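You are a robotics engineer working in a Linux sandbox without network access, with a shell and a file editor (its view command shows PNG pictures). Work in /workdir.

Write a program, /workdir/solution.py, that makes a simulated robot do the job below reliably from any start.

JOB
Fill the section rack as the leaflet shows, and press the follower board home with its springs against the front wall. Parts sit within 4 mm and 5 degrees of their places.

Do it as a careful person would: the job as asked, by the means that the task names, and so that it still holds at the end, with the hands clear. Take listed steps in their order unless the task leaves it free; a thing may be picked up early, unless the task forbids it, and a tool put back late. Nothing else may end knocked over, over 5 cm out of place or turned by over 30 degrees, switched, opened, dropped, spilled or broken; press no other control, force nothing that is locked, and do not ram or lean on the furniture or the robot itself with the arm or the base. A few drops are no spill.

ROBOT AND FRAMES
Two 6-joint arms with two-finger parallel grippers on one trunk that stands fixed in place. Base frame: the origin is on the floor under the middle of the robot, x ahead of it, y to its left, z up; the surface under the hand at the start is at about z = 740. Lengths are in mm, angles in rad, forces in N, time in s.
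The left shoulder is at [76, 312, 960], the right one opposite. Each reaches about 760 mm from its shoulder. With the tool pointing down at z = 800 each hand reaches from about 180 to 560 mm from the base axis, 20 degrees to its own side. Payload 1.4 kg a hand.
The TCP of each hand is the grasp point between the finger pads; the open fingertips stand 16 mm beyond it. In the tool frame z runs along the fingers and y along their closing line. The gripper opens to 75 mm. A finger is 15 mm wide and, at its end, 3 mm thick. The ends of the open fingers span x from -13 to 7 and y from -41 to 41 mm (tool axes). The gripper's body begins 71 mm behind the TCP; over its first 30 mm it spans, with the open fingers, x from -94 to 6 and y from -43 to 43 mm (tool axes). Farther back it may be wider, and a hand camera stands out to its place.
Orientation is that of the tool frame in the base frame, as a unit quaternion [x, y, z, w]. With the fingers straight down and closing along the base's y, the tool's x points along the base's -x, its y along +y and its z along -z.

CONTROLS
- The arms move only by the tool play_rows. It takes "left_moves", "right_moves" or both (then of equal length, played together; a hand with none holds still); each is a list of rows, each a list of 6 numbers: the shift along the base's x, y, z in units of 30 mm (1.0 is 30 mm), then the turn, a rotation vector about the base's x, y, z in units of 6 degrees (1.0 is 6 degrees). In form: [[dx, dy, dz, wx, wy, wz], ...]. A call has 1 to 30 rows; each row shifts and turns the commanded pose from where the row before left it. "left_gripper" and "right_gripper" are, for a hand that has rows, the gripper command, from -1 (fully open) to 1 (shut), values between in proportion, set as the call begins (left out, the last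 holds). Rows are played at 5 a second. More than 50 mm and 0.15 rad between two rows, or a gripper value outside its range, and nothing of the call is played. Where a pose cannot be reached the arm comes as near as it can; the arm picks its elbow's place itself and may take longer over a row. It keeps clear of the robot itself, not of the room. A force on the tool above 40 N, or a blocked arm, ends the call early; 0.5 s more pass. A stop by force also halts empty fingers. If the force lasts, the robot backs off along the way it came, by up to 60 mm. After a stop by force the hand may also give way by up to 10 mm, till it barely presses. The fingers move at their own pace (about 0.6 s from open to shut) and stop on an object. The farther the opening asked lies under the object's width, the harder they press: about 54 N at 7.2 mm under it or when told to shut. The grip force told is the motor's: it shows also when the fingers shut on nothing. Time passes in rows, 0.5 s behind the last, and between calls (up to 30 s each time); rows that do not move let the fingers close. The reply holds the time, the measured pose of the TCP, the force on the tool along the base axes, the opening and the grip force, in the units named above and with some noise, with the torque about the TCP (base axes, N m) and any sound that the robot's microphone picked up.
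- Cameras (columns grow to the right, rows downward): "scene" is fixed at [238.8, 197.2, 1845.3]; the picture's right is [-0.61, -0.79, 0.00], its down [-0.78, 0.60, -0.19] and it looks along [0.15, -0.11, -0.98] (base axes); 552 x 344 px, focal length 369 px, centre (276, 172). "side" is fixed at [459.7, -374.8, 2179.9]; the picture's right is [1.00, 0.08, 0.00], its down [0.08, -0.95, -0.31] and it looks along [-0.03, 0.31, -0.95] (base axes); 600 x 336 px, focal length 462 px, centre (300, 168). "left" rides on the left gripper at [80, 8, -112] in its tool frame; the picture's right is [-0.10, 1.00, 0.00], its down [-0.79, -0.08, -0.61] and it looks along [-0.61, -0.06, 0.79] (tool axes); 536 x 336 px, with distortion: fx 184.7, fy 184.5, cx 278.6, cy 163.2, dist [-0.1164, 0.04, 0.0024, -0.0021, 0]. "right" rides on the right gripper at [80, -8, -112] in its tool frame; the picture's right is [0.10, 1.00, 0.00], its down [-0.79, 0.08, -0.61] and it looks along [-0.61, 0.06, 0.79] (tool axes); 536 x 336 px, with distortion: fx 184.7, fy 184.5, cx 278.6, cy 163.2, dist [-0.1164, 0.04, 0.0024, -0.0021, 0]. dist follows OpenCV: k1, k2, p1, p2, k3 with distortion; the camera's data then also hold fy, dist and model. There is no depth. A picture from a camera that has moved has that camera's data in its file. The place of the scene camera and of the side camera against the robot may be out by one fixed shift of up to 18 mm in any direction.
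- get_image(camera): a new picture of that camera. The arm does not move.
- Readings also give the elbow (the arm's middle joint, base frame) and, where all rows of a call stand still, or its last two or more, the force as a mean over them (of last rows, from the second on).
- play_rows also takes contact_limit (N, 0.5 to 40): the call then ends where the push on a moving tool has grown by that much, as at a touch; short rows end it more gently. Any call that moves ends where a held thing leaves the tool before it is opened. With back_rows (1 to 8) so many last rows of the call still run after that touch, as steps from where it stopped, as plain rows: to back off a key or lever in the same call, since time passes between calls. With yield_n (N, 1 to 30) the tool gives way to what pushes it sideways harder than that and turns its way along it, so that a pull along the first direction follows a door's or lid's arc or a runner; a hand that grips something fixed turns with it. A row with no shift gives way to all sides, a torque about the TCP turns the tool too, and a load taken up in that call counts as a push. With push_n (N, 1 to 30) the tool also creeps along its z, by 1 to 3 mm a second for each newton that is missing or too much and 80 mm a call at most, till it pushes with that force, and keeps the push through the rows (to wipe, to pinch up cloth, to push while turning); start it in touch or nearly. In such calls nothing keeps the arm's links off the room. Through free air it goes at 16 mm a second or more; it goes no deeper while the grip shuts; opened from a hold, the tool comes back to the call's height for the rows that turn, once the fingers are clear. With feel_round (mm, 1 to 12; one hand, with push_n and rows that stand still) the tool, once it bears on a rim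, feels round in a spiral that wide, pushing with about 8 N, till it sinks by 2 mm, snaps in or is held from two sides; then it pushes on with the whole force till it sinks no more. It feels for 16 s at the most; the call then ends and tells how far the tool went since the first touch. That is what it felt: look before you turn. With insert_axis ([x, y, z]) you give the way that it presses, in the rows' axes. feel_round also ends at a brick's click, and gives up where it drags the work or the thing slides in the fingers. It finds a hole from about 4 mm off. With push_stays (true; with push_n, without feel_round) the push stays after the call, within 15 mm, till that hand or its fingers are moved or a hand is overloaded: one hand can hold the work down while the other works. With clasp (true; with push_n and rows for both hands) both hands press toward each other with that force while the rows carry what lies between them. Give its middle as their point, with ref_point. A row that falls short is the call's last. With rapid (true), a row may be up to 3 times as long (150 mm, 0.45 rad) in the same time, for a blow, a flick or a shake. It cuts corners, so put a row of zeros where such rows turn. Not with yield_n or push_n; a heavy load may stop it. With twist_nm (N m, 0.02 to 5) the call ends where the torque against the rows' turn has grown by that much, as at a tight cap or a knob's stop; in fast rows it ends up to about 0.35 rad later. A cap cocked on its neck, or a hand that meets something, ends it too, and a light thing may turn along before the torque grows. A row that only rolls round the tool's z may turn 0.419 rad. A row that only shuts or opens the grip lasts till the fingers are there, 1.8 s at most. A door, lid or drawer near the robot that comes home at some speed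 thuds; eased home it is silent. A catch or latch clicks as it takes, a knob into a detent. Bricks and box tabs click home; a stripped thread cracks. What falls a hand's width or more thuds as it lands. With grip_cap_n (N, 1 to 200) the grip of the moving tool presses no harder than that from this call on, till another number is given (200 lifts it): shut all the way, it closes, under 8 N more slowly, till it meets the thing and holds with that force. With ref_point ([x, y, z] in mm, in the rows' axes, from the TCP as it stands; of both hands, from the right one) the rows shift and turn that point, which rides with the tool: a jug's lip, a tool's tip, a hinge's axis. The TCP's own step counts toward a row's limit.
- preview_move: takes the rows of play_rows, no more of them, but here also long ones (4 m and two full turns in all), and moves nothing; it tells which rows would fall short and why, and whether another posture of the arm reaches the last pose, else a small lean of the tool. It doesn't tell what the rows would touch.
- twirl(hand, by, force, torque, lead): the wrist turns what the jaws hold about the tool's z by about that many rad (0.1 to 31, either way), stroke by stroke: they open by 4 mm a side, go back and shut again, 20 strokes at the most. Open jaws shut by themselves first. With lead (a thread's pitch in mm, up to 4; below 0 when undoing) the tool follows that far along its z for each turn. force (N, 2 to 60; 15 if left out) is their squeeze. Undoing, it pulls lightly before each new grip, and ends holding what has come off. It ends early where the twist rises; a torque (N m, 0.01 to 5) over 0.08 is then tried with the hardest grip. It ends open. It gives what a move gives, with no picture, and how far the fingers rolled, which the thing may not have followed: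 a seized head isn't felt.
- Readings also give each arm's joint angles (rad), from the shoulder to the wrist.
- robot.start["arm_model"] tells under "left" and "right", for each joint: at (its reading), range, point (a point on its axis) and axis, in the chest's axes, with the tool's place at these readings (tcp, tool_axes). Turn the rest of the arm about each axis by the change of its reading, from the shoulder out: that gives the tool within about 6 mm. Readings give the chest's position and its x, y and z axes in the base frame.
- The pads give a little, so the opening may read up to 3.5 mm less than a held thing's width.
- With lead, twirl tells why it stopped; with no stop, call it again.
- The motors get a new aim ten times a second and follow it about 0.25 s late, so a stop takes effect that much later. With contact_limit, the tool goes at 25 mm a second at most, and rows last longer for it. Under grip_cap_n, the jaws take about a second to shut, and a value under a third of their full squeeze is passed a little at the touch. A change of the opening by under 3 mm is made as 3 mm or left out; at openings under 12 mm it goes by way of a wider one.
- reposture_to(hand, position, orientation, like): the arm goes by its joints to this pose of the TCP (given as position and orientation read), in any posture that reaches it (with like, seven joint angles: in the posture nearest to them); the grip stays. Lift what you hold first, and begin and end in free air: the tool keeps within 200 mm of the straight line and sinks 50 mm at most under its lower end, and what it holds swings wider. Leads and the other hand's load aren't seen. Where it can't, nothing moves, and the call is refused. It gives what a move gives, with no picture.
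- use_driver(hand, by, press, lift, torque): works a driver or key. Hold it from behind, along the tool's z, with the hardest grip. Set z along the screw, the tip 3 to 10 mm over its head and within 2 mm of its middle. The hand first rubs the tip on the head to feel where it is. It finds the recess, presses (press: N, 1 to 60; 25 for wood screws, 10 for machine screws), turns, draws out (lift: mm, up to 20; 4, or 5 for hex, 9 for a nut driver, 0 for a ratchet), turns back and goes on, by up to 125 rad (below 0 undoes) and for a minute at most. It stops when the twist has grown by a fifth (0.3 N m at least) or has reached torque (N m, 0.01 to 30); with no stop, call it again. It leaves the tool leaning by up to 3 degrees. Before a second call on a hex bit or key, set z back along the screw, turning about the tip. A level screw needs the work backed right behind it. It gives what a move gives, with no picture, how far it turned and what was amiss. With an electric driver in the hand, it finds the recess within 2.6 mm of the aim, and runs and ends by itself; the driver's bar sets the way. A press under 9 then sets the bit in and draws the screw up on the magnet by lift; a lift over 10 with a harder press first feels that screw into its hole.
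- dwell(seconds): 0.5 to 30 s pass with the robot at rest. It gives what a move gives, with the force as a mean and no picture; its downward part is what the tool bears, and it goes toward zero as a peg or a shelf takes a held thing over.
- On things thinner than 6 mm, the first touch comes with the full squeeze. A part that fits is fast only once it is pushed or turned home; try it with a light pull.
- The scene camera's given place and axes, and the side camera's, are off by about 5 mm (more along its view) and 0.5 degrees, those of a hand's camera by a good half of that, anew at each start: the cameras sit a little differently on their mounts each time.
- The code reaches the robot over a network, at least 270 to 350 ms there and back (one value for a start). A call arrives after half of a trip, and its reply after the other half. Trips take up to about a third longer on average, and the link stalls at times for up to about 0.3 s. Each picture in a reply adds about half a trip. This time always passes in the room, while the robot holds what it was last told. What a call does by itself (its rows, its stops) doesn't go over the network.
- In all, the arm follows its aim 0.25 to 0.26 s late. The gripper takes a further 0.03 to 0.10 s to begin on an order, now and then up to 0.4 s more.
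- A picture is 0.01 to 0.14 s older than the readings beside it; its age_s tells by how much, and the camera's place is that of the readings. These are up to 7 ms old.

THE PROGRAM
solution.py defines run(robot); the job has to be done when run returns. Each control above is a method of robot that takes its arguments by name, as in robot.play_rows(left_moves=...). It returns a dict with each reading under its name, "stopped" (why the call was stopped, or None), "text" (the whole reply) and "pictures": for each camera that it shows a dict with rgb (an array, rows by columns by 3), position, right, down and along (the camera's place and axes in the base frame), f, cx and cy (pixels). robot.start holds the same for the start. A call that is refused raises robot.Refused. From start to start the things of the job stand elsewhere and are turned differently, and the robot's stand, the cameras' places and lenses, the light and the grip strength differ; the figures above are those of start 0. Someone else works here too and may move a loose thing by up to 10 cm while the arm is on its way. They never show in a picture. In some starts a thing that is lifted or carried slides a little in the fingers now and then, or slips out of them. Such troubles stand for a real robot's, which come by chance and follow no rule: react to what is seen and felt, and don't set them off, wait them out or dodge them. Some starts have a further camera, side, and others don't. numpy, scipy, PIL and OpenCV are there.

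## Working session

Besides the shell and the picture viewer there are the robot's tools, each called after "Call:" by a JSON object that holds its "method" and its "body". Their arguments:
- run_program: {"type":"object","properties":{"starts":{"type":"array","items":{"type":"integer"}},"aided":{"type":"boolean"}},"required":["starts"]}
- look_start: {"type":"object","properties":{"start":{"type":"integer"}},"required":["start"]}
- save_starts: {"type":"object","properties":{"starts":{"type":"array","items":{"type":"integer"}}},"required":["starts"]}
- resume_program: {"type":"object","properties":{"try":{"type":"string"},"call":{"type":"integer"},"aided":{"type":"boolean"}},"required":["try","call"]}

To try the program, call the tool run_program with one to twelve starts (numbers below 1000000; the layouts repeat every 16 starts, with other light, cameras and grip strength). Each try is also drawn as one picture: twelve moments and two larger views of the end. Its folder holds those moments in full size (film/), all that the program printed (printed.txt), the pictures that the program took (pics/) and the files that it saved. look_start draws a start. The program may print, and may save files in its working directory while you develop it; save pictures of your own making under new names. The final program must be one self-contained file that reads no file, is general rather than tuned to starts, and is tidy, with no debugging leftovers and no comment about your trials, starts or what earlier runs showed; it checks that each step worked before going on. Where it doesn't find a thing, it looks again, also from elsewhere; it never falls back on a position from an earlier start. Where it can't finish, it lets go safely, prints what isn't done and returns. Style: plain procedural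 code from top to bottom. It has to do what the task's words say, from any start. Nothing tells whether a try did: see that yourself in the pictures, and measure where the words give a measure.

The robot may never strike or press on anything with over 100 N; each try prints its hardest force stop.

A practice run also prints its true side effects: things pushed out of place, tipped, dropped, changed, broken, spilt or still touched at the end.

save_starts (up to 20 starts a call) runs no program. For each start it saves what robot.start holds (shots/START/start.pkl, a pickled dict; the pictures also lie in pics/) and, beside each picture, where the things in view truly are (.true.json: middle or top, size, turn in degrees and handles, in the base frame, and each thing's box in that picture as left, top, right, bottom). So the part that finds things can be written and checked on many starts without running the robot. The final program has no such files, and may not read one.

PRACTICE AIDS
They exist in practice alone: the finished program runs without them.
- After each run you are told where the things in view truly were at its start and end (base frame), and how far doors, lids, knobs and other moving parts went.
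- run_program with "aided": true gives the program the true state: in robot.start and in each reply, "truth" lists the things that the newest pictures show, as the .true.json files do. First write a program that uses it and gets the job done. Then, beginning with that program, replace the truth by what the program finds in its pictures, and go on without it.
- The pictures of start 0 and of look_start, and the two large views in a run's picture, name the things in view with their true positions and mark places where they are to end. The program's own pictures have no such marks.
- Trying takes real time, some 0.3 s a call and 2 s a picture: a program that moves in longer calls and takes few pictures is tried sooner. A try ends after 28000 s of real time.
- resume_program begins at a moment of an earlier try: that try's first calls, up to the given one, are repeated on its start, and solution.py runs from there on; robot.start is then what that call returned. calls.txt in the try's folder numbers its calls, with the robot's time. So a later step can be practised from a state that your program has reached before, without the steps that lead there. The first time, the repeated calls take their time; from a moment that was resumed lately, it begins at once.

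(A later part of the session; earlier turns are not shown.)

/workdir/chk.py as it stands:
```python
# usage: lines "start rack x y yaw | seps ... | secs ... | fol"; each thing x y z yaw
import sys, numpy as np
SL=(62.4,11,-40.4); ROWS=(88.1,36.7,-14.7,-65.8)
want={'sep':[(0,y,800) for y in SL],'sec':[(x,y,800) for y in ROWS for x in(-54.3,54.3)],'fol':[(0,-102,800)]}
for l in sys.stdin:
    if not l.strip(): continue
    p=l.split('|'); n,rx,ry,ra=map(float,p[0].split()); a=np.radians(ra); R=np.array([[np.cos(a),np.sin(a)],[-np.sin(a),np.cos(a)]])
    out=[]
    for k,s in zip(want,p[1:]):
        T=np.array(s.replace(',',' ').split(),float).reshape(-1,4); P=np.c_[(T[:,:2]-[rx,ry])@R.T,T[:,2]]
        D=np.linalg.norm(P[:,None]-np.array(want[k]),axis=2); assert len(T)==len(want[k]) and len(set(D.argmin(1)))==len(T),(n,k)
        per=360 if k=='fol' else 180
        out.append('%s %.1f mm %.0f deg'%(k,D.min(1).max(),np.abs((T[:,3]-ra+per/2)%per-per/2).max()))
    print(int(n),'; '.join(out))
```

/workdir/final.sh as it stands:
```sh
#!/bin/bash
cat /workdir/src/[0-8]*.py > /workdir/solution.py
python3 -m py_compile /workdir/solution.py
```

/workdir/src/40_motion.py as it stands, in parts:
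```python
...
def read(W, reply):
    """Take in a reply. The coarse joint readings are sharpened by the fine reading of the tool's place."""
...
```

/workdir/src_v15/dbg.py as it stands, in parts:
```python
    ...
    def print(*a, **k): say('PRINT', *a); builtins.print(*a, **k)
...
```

```bash
cd /workdir && python3 chk.py <<'EOF'
284 478 -63 -87|489 -63 800 -87,438 -65 800 -87,541 -60 800 -87|408 -12 800 -87,414 -120 800 93,466 -118 800 -87,519 -116 800 -87,460 -9 800 93,570 -113 800 -87,513 -7 800 -87,564 -3 800 93|376 -69 800 -87
285 409 -5 -88|369 -5 800 -88,472 -3 800 -88,420 -4 800 -88|393 50 800 92,344 -62 800 -88,496 53 800 92,500 -56 800 92,445 52 800 92,449 -57 800 -88,341 48 800 92,396 -59 800 92|307 -8 800 -88
286 400 -49 -92|463 -51 800 -92,411 -49 800 -92,360 -48 800 -92|332 -100 800 88,438 4 800 -92,336 8 800 88,487 -106 800 -92,490 3 800 -92,435 -105 800 88,387 6 800 -91,383 -103 800 -92|298 -46 800 -92
287 468 102 -93|428 104 800 -93,479 100 800 -93,530 98 800 -93|456 156 800 87,405 159 800 87,509 154 800 -93,399 50 800 -93,559 152 800 87,450 48 800 -93,553 42 800 87,502 45 800 -93|366 107 800 -93
288 484 37 1|483 48 800 1,484 -3 800 1,482 100 800 1|537 23 800 1,538 -28 800 -179,535 127 800 -179,430 -30 800 -179,427 125 800 -179,429 21 800 -179,428 73 800 -179,536 75 800 1|486 -65 800 1
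289 401 68 -89|412 67 800 -89,464 68 800 -89,361 67 800 -89|439 13 800 -89,334 121 800 -89,438 123 800 91,387 13 800 -90,489 123 800 91,334 12 800 -89,490 15 800 91,386 122 800 -89|299 66 800 -89
290 474 29 -98|434 34 800 -98,485 27 800 -98,536 20 800 -98|416 93 800 -98,401 -15 800 -98,519 78 800 82,452 -23 800 82,570 71 800 82,555 -37 800 -98,467 85 800 82,504 -30 800 82|373 44 800 -98
291 348 -21 -81|360 -20 800 -81,410 -11 800 -81,309 -28 800 -81|343 -78 800 -81,377 39 800 -81,326 31 800 -81,444 -61 800 99,427 46 800 -81,394 -70 800 99,275 22 800 -81,293 -85 800 -81|248 -38 800 -81
292 424 132 -88|487 133 800 -88,384 131 800 -88,435 132 800 -88|463 79 800 92,356 184 800 -88,511 190 800 92,359 75 800 -88,514 81 800 92,410 78 800 91,460 188 800 92,408 187 800 -88|322 129 800 -88
293 360 40 -90|423 39 800 -90,372 41 800 -90,320 39 800 -90|448 -14 800 90,346 -15 800 90,448 95 800 -90,398 -14 800 90,398 94 800 90,295 -15 800 -90,295 95 800 90,346 94 800 -90|258 40 800 -90
294 401 150 -86|463 154 800 -86,361 148 800 -86,412 150 800 94|389 96 800 94,331 199 800 -86,485 211 800 94,338 91 800 -86,492 101 800 94,441 98 800 -86,434 207 800 94,383 204 800 -86|299 144 800 -86
295 508 54 -94|468 57 800 -94,571 51 800 -94,519 52 800 -94|542 -2 800 -94,445 112 800 -94,600 103 800 86,437 4 800 86,549 106 800 86,593 -6 800 -94,497 110 800 86,490 0 800 -94|406 61 800 -94
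EOF
ls runs/077_start289 runs/077_start289/film; ls runs/077_start289/pics | head -60; head -70 runs/077_start291/calls.txt | cut -c1-120
```

```text
284 sep 0.7 mm 0 deg; sec 1.7 mm 0 deg; fol 0.7 mm 0 deg
285 sep 1.5 mm 0 deg; sec 1.9 mm 0 deg; fol 0.6 mm 0 deg
286 sep 0.7 mm 0 deg; sec 1.0 mm 1 deg; fol 0.6 mm 0 deg
287 sep 1.4 mm 0 deg; sec 1.5 mm 0 deg; fol 0.4 mm 0 deg
288 sep 1.1 mm 0 deg; sec 2.0 mm 0 deg; fol 0.2 mm 0 deg
289 sep 1.2 mm 0 deg; sec 2.2 mm 1 deg; fol 0.2 mm 0 deg
290 sep 0.6 mm 0 deg; sec 1.3 mm 0 deg; fol 0.8 mm 0 deg
291 sep 1.3 mm 0 deg; sec 1.7 mm 0 deg; fol 1.3 mm 0 deg
292 sep 1.3 mm 0 deg; sec 1.4 mm 1 deg; fol 0.6 mm 0 deg
293 sep 1.4 mm 0 deg; sec 1.3 mm 0 deg; fol 0.0 mm 0 deg
294 sep 0.9 mm 0 deg; sec 1.6 mm 0 deg; fol 1.1 mm 0 deg
295 sep 1.5 mm 0 deg; sec 1.6 mm 0 deg; fol 0.3 mm 0 deg
runs/077_start289:
calls.txt
film
film.png
pics
printed.txt
solution.py

runs/077_start289/film:
00_0s.png
01_38s.png
02_82s.png
03_150s.png
04_245s.png
05_367s.png
06_511s.png
07_707s.png
08_987s.png
09_1160s.png
10_1357s.png
11_1580s.png
000_left.json
000_left.png
000_right.json
000_right.png
000_scene.json
000_scene.png
000_side.json
000_side.png
009_left.json
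009_left.png
012_left.json
012_left.png
014_left.json
014_left.png
017_left.json
017_left.png
020_left.json
020_left.png
023_left.json
023_left.png
026_left.json
026_left.png
029_left.json
029_left.png
031_left.json
031_left.png
036_right.json
036_right.png
039_right.json
039_right.png
041_right.json
041_right.png
044_right.json
044_right.png
046_right.json
046_right.png
049_right.json
049_right.png
053_right.json
053_right.png
056_right.json
056_right.png
058_right.json
058_right.png
067_right.json
067_right.png
076_right.json
076_right.png
079_left.json
079_left.png
080_right.json
080_right.png
082_left.json
082_left.png
083_right.json
083_right.png
090_right.json
090_right.png
096_left.json
096_left.png
1 3.1 s play_rows
2 4.2 s reposture_to
3 7.6 s play_rows
4 8.6 s reposture_to
5 10.4 s play_rows
6 13.1 s play_rows
7 13.4 s get_image
8 18.4 s play_rows
9 18.8 s get_image
10 22.5 s play_rows
11 22.9 s get_image
12 26.5 s play_rows
13 26.8 s get_image
14 31.5 s play_rows
15 31.8 s get_image
16 36.5 s play_rows
17 36.8 s get_image
18 42.2 s play_rows
19 42.5 s get_image
20 47.1 s play_rows
21 47.5 s get_image
22 51.3 s play_rows
23 51.6 s get_image
24 56.5 s play_rows
25 58.3 s play_rows
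26 61.0 s play_rows
27 61.3 s get_image
28 66.3 s play_rows
29 66.7 s get_image
30 70.4 s play_rows
31 70.8 s get_image
32 74.4 s play_rows
33 74.8 s get_image
34 79.4 s play_rows
35 79.8 s get_image
36 84.4 s play_rows
37 84.7 s get_image
38 90.1 s play_rows
39 90.5 s get_image
40 95.1 s play_rows
41 95.4 s get_image
42 99.3 s play_rows
43 99.6 s get_image
44 104.4 s play_rows
45 140.4 s play_rows
46 142.3 s play_rows
47 149.1 s play_rows
48 150.2 s play_rows
49 152.4 s play_rows
50 152.7 s get_image
51 160.2 s play_rows
52 161.3 s reposture_to
53 167.7 s play_rows
54 168.8 s reposture_to
55 170.8 s play_rows
56 173.5 s play_rows
57 173.8 s get_image
58 178.6 s play_rows
59 178.9 s get_image
60 182.7 s play_rows
61 183.1 s get_image
62 186.7 s play_rows
63 187.1 s get_image
64 191.7 s play_rows
65 192.0 s get_image
66 196.6 s play_rows
67 196.9 s get_image
68 202.1 s play_rows
69 202.5 s get_image
70 207.1 s play_rows
```

View /workdir/runs/077_start291/film.png

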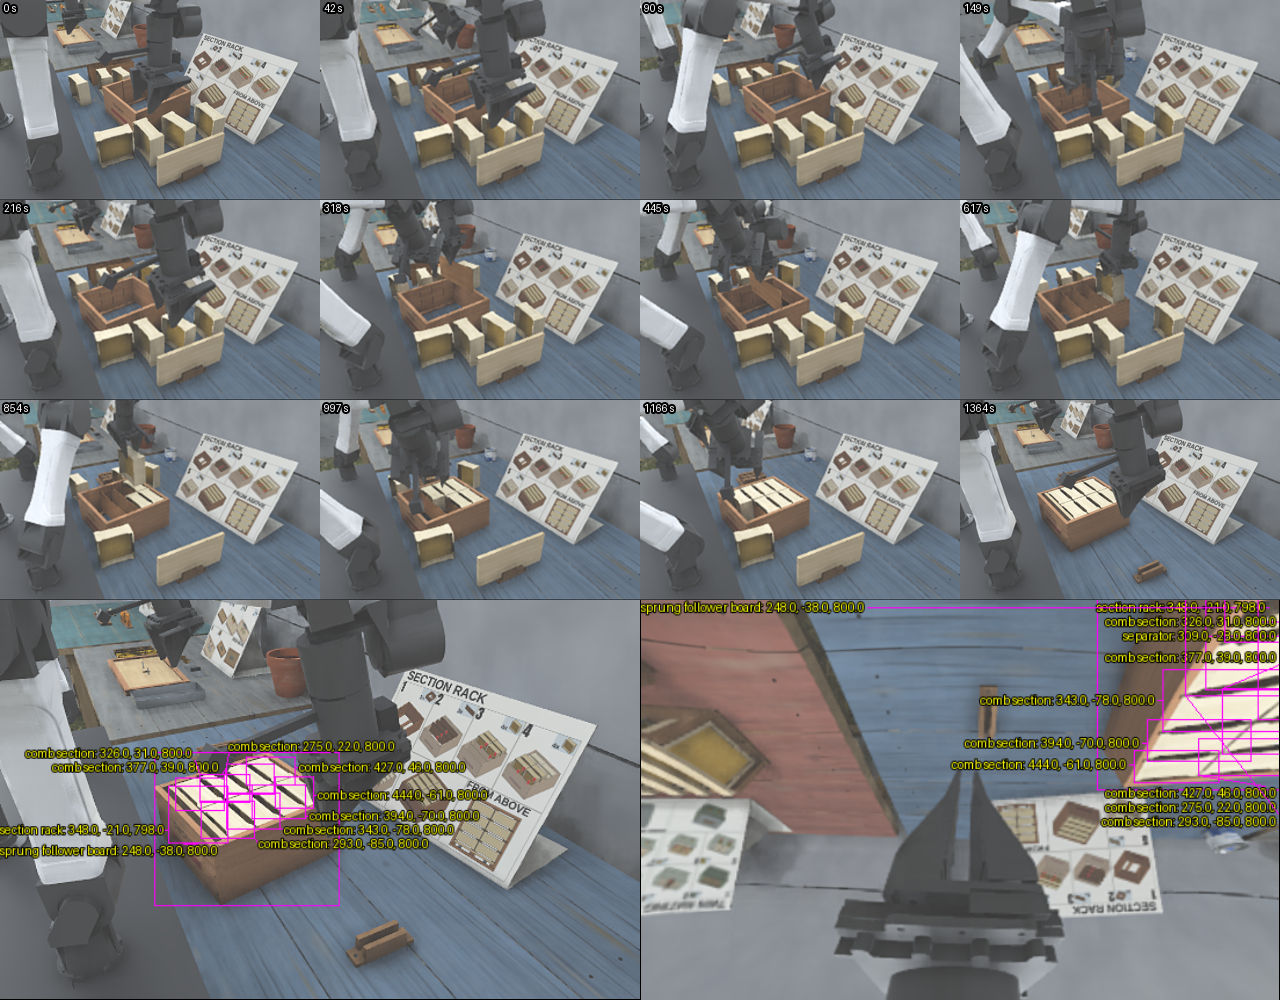

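```bash
cd /workdir && grep -E "^-- (rack|push)|^stock|TROUBLE|drag|push " runs/076_start274/out.txt | cut -c1-170; for n in 289 295; do echo == $n; sed -n 40,100p runs/077_start$n/calls.txt | grep -n reposture; done; ls runs/077_start295/film runs/077_start289/film
```

```text
stock 18 views rac(486,35,-99) sec(446,-216,85) sec(403,264,99) sec(519,-207,94) sec(503,264,87) sec(306,-190,110) sec(313,277,100) sec(623,-179,62) sec(609,270,114) fol(
-- rack 0 at [486.  35.] left cost 7.4 G [   0.  -119.5  114. ] [180.   0. 180.] -> [366.  15.] -99 t 146.0
    2 drag      78 [374.4  17.6 740. ] [-99.  -0.  -0.] 
TROUBLE the rack is not where it should be in run>work>fill_rack>insert>look
stock 9 views rac(445,-0,-99) sec(446,-216,85) sec(403,264,99) sec(520,-206,94) sec(503,264,87) sec(306,-190,110) sec(312,277,100) sec(623,-179,62) sec(609,271,114) fol(4
-- rack 0 at [445.  -0.] right cost 6.6 G [   0.  -119.5  114. ] [ -0.   0. 180.] -> [365.  -0.] -99 t 311.0
    7 drag      84 [377.    3.6 740. ] [-98.9   0.   -0. ] 
-- push [378.   3.] right cost -18.5 G [129.  -0. 117.] [ -0.   0. 180.] -> [385.  51.] home [485.8  35.3 740. ] [-99.5  -0.   -0. ] t 1592.2
   98 push      85 [377.5   3.7 740.4] [-98.9  -0.   -0.1] 
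   99 push      84 [381.5  40.  740.4] [-98.1   0.   -0.1] 
-- push [381.  40.] left cost -10.1 G [   0.  -133.5  117. ] [ -90.    0. -180.] -> [484.  25.] home [485.8  35.3 740. ] [-99.5  -0.   -0. ] t 1644.0
  101 push      83 [380.5  39.6 740.4] [-98.    0.   -0.1] 
  102 push      80 [471.9  28.9 740.4] [-97.7   0.   -0.1] 
== 289
37:76 233.4 s reposture_to
39:78 240.2 s reposture_to
== 295
12:51 158.5 s reposture_to
14:53 165.3 s reposture_to
runs/077_start289/film:
00_0s.png
01_38s.png
02_82s.png
03_150s.png
04_245s.png
05_367s.png
06_511s.png
07_707s.png
08_987s.png
09_1160s.png
10_1357s.png
11_1580s.png

runs/077_start295/film:
00_0s.png
01_43s.png
02_90s.png
03_167s.png
04_240s.png
05_377s.png
06_523s.png
07_724s.png
08_994s.png
09_1166s.png
10_1364s.png
11_1593s.png
```

View /workdir/runs/077_start295/film.png

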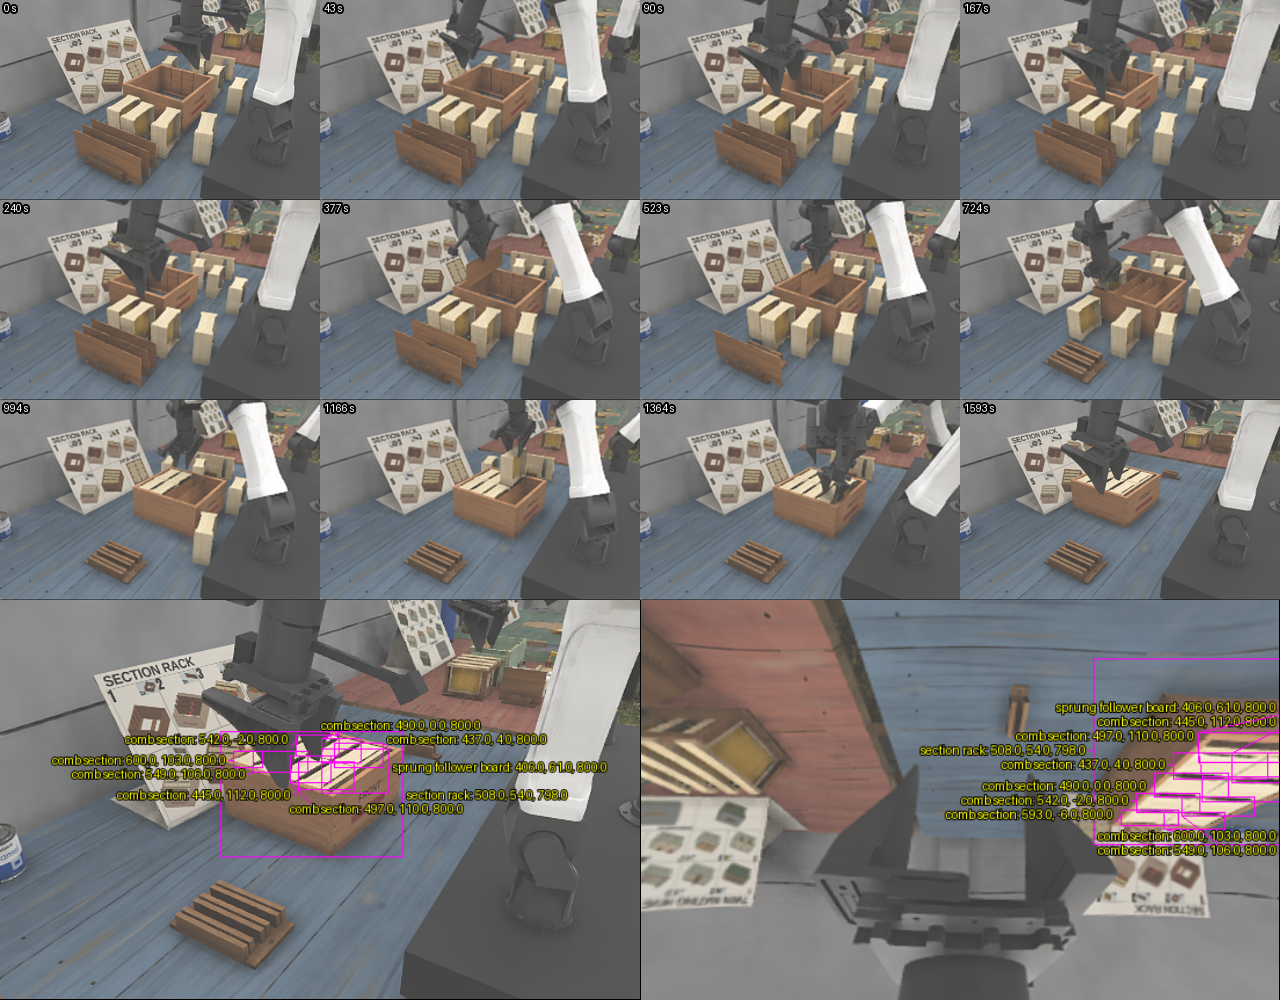

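View /workdir/runs/077_start289/film.png

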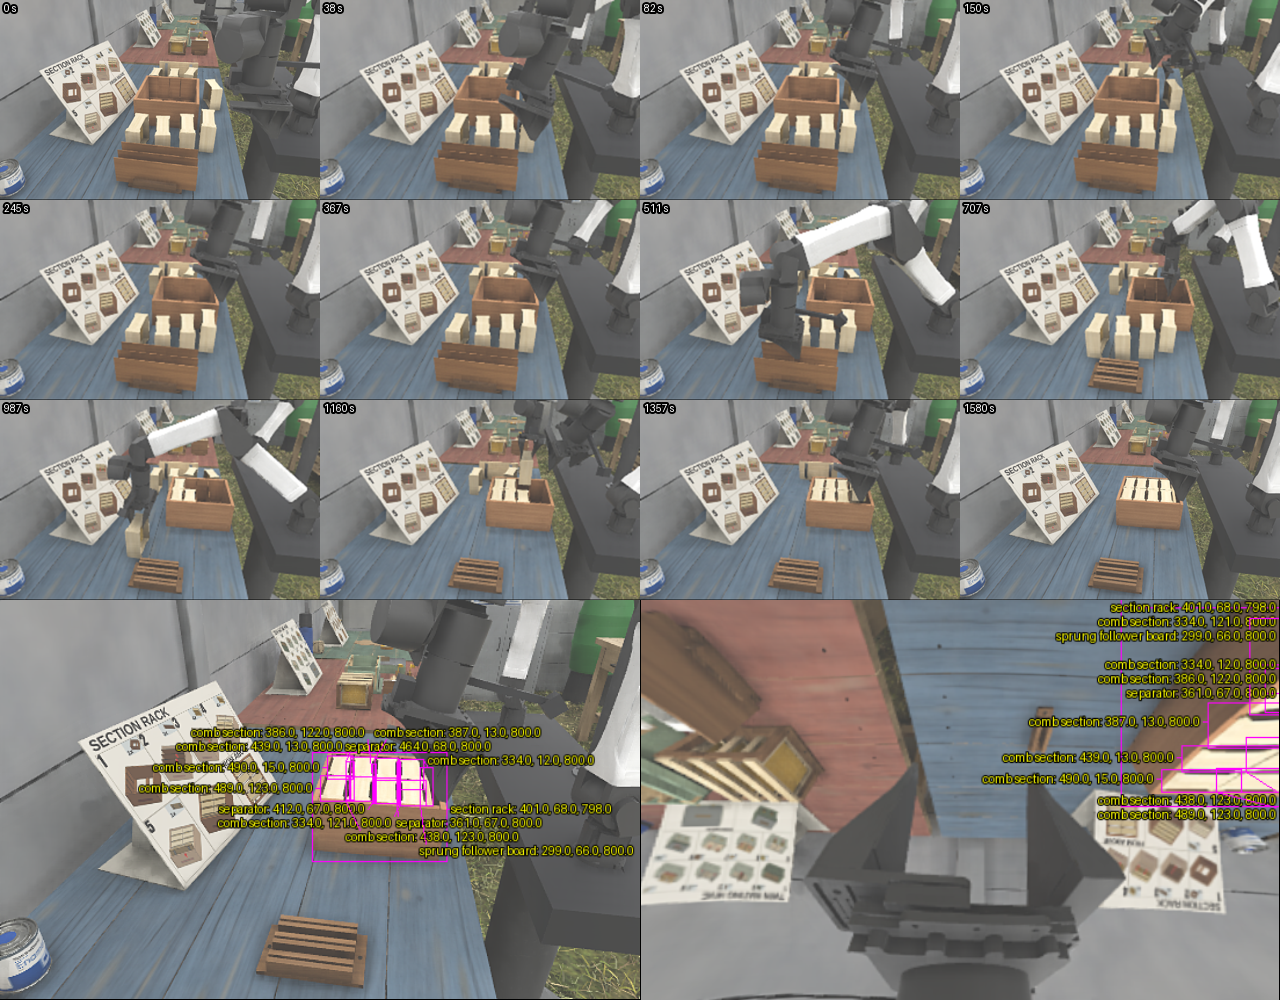

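```bash
cd /workdir && cp solution.py solution_v15.py && grep -E "STATE|^-- (rack|push|foll)" runs/076_start273/out.txt | cut -c1-150 | tail -8; grep -n "" runs/076_start273/calls.txt | sed -n '545,600p' | cut -d: -f2 | tr '\n' ';'; printf 'def run(robot):\n    pass\n' > solution.py
```

```text
STATE s11 t 973.1 calls 409
STATE s12 t 1074.5 calls 454
STATE s13 t 1154.0 calls 490
STATE s14 t 1237.5 calls 525
-- follower 9 at [ 482. -259.] right cost 0.3 G [ 13.2  -0.  110.4] [ -0.  10. 180.] -> [  0. -98.] 0 t 1237.5
-- push [377.  58.] left cost -10.0 G [   0.  -133.5  117. ] [ -90.    0. -180.] -> [491.  59.] home [490.9  78.5 740. ] [-89.6   0.   -0.1] t 1347.2
STATE s15 t 1417.8 calls 608
STATE s16 t 1431.4 calls 612
545 1288.9 s play_rows;546 1291.3 s play_rows;547 1294.1 s play_rows;548 1294.5 s get_image;549 1294.9 s get_image;550 1300.2 s play_rows;551 1300.5 s get_image;552 1301.0 s get_image;553 1307.9 s play_rows;554 1310.4 s play_rows;555 1312.2 s play_rows;556 1314.3 s play_rows;557 1318.3 s play_rows;558 1318.6 s get_image;559 1319.1 s get_image;560 1323.1 s play_rows;561 1325.1 s play_rows;562 1325.5 s get_image;563 1325.9 s get_image;564 1328.8 s play_rows;565 1330.6 s play_rows;566 1332.5 s play_rows;567 1334.3 s play_rows;568 1336.5 s play_rows;569 1338.3 s play_rows;570 1340.1 s play_rows;571 1341.9 s play_rows;572 1343.7 s play_rows;573 1347.2 s play_rows;574 1347.5 s get_image;575 1348.0 s get_image;576 1354.8 s play_rows;577 1357.0 s play_rows;578 1363.3 s play_rows;579 1365.1 s play_rows;580 1365.4 s get_image;581 1365.9 s get_image;582 1368.9 s play_rows;583 1370.7 s play_rows;584 1372.5 s play_rows;585 1374.3 s play_rows;586 1376.2 s play_rows;587 1378.0 s play_rows;588 1379.8 s play_rows;589 1381.6 s play_rows;590 1383.4 s play_rows;591 1385.2 s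 play_rows;592 1387.1 s play_rows;593 1388.9 s play_rows;594 1390.7 s play_rows;595 1392.8 s play_rows;596 1394.5 s play_rows;597 1396.4 s play_rows;598 1398.2 s play_rows;599 1400.4 s play_rows;600 1404.0 s play_rows;
```

Call:
{"method": "resume_program", "body": {"try": "076_start273", "call": 577, "aided": true}}

```text
start 273: the program ran to its end; ended at 1357 s after 0 calls; force stops 0; side effects: none; picture: runs/078_start273/film.png
truly, at the start (base frame, mm): section rack middle [486.0, 77.0, 798.0], turned -90.0 degrees; separator middle [475.0, 489.0, 792.0], turned 0.0 degrees; separator middle [475.0, 456.0, 792.0], turned 0.0 degrees; separator middle [475.0, 421.0, 792.0], turned 0.0 degrees; comb section middle [561.0, 332.0, 794.0], turned -93.0 degrees; comb section middle [580.0, -123.0, 794.0], turned -92.0 degrees; comb section middle [476.0, 335.0, 794.0], turned -82.0 degrees; comb section middle [487.0, -129.0, 794.0], turned -88.0 degrees; comb section middle [398.0, 310.0, 794.0], turned -86.0 degrees; comb section middle [402.0, -158.0, 794.0], turned -102.0 degrees; comb section middle [329.0, 268.0, 794.0], turned -91.0 degrees; comb section middle [298.0, -12.0, 794.0], turned -75.0 degrees; sprung follower board middle [475.0, -254.0, 802.0], turned -180.0 degrees; divider middle [355.0, -798.0, 800.0], turned 0.0 degrees
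truly, at the end (base frame, mm): section rack middle [372.0, 57.0, 798.0], turned -90.0 degrees; separator middle [332.0, 57.0, 800.0], turned -90.0 degrees; separator middle [384.0, 57.0, 800.0], turned -90.0 degrees; separator middle [435.0, 57.0, 800.0], turned -90.0 degrees; comb section middle [358.0, 112.0, 800.0], turned -90.0 degrees; comb section middle [306.0, 112.0, 800.0], turned -90.0 degrees; comb section middle [460.0, 2.0, 800.0], turned -90.0 degrees; comb section middle [359.0, 3.0, 800.0], turned -90.0 degrees; comb section middle [461.0, 112.0, 800.0], turned 90.0 degrees; comb section middle [305.0, 4.0, 800.0], turned -90.0 degrees; comb section middle [410.0, 112.0, 800.0], turned 90.0 degrees; comb section middle [410.0, 3.0, 800.0], turned -90.0 degrees; sprung follower board middle [270.0, 57.0, 800.0], turned -90.0 degrees
```

```bash
cd /workdir && ./final.sh && cmp solution.py solution_v15.py && echo restored
```

```text
restored
```

```bash
cd /workdir && grep -H "^TROUBLE" runs/*/out.txt 2>/dev/null | grep -E "left the tool|slipped" | sed -E 's/\(stopped in row ([0-9]+) \([a-z]+ hand\): the held thing left the tool[^)]*\)/row\1/; s/TROUBLE the (left|right) arm has been stopped//; s#runs/##; s#/out.txt:# #' | cut -c1-150 | tail -70
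```

```text
023_start13 TROUBLE the right arm stopped short: stopped in row 12 (right hand): the held thing left the tool; the commanded pose is now the measured 
028_start13 TROUBLE the right arm stopped short: stopped in row 1 (right hand): the held thing left the tool; the commanded pose is now the measured o
039_start96 TROUBLE the left arm stopped short: stopped in row 5 (left hand): the held thing left the tool; the commanded pose is now the measured one
041_start112 TROUBLE the left arm stopped short: stopped in row 16 (left hand): the held thing left the tool; the commanded pose is now the measured o
041_start113 TROUBLE the right arm stopped short: stopped in row 24 (right hand): the held thing left the tool; the commanded pose is now the measured
041_start120 TROUBLE the left arm stopped short: stopped in row 6 (left hand): the held thing left the tool; the commanded pose is now the measured on
041_start120 TROUBLE the left arm stopped short: stopped in row 6 (left hand): the held thing left the tool; the commanded pose is now the measured on
041_start120 TROUBLE the left arm stopped short: stopped in row 8 (left hand): the held thing left the tool; the commanded pose is now the measured on
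043_start116 TROUBLE the left arm stopped short: stopped in row 10 (left hand): the held thing left the tool; the commanded pose is now the measured o
043_start118 TROUBLE the left arm stopped short: stopped in row 9 (left hand): the held thing left the tool; the commanded pose is now the measured on
043_start131 TROUBLE the right arm stopped short: stopped in row 6 (right hand): the held thing left the tool; the commanded pose is now the measured 
043_start131 TROUBLE the right arm stopped short: stopped in row 6 (right hand): the held thing left the tool; the commanded pose is now the measured 
043_start131 TROUBLE the left arm stopped short: stopped in row 6 (left hand): the held thing left the tool; the commanded pose is now the measured on
043_start131 TROUBLE the right arm stopped short: stopped in row 6 (right hand): the held thing left the tool; the commanded pose is now the measured 
043_start131 TROUBLE the right arm stopped short: stopped in row 12 (right hand): the held thing left the tool; the commanded pose is now the measured
043_start132 TROUBLE the right arm stopped short: stopped in row 29 (right hand): the held thing left the tool; the commanded pose is now the measured
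044_start142 TROUBLE the right arm stopped short: stopped in row 9 (right hand): the held thing left the tool; the commanded pose is now the measured 
049_start120 TROUBLE the right arm stopped short: stopped in row 9 (right hand): the held thing left the tool; the commanded pose is now the measured 
050_start144 TROUBLE the left arm stopped short: stopped in row 6 (left hand): the held thing left the tool; the commanded pose is now the measured on
051_start156 TROUBLE the left arm stopped short: stopped in row 12 (left hand): the held thing left the tool; the commanded pose is now the measured o
051_start158 TROUBLE the right arm stopped short: stopped in row 15 (right hand): the held thing left the tool; the commanded pose is now the measured
058_start186 TROUBLE the right arm stopped short: stopped in row 5 (right hand): the held thing left the tool; the commanded pose is now the measured 
058_start186 TROUBLE the left arm stopped short: stopped in row 12 (left hand): the held thing left the tool; the commanded pose is now the measured o
061_start196 TROUBLE the right arm stopped short: stopped in row 6 (right hand): the held thing left the tool; the commanded pose is now the measured 
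061_start196 TROUBLE the left arm stopped short: stopped in row 5 (left hand): the held thing left the tool; the commanded pose is now the measured on
062_start203 TROUBLE the left arm stopped short: stopped in row 15 (left hand): the held thing left the tool; the commanded pose is now the measured o
068_start230  row6 in run>work>fill_rack>insert>travel>follow>play
072_start257  row5 in run>move>set_down>travel>follow>play
072_start266  row5 in run>move>set_down>travel>follow>play
076_start272  row6 in run>work>fill_rack>fetch>pick_up>lift>go_through>follow>play
076_start272  row9 in run>work>fill_rack>fetch>pick_up>move>set_down>follow>play
```

```bash
cd /workdir && python3 - <<'EOF'
import glob,re,collections
C=collections.Counter(); N=collections.Counter()
seen=set()
for f in sorted(glob.glob('runs/*/out.txt')):
    s=open(f,errors='ignore').read()
    n=int(re.search(r'start(\d+)',f).group(1))
    last=None
    for l in s.split('\n'):
        m=re.match(r'-- (\w+( section)?)',l)
        if m: last=m.group(1); N[last]+=1
        if l.startswith('TROUBLE') and ('left the tool' in l or 'slipped' in l):
            C[last]+=1
            if last and 'section' not in last: print(f,last,l[-90:])
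print(C,N)
EOF
grep -l "left the tool" runs/*/printed.txt | wc -l; ls -d runs/0[4-7]* | wc -l;  grep -l "Not done" runs/0[5-7]*/printed.txt | while read f; do echo $f $(grep "Not done" $f | cut -c1-150); done
```

```text
runs/039_start96/out.txt separator  pose is now the measured one in run>work>fill_rack>insert>enter_separator>dip>follow>play
runs/068_start230/out.txt follower he commanded pose is now the measured one) in run>work>fill_rack>insert>travel>follow>play
Counter({'section': 27, None: 1, 'separator': 1, 'lying section': 1, 'follower': 1}) Counter({'section': 1317, 'separator': 432, 'rack': 179, 'follower': 135, 'push': 62, 'lying section': 17, 'tipped section': 5, 'leaning section': 3})
19
200
runs/050_start146/printed.txt Not done: still to go in: section, follower.
runs/051_start157/printed.txt Not done: still to go in: section, follower.
runs/051_start158/printed.txt Not done: still to go in: section, section, follower.
runs/051_start159/printed.txt Not done: still to go in: section, follower.
runs/051_start160/printed.txt Not done: still to go in: section, section, section, section, section, section, follower.
runs/051_start161/printed.txt Not done: still to go in: section, section, section, section, section, section, follower.
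runs/051_start165/printed.txt Not done: still to go in: section, follower.
runs/053_start177/printed.txt Not done: still to go in: section, follower.
runs/053_start180/printed.txt Not done: still to go in: section, section, section, section, section, section, follower.
runs/058_start196/printed.txt Not done, since the left arm stopped short: stopped in row 7 (left hand): the force on the tool passed its limit at 40 N (the readings are from after
runs/063_start210/printed.txt Not done, since the separator is not where it should be. Still to go in: section, section, section, section, section, section, section, section, follo
```

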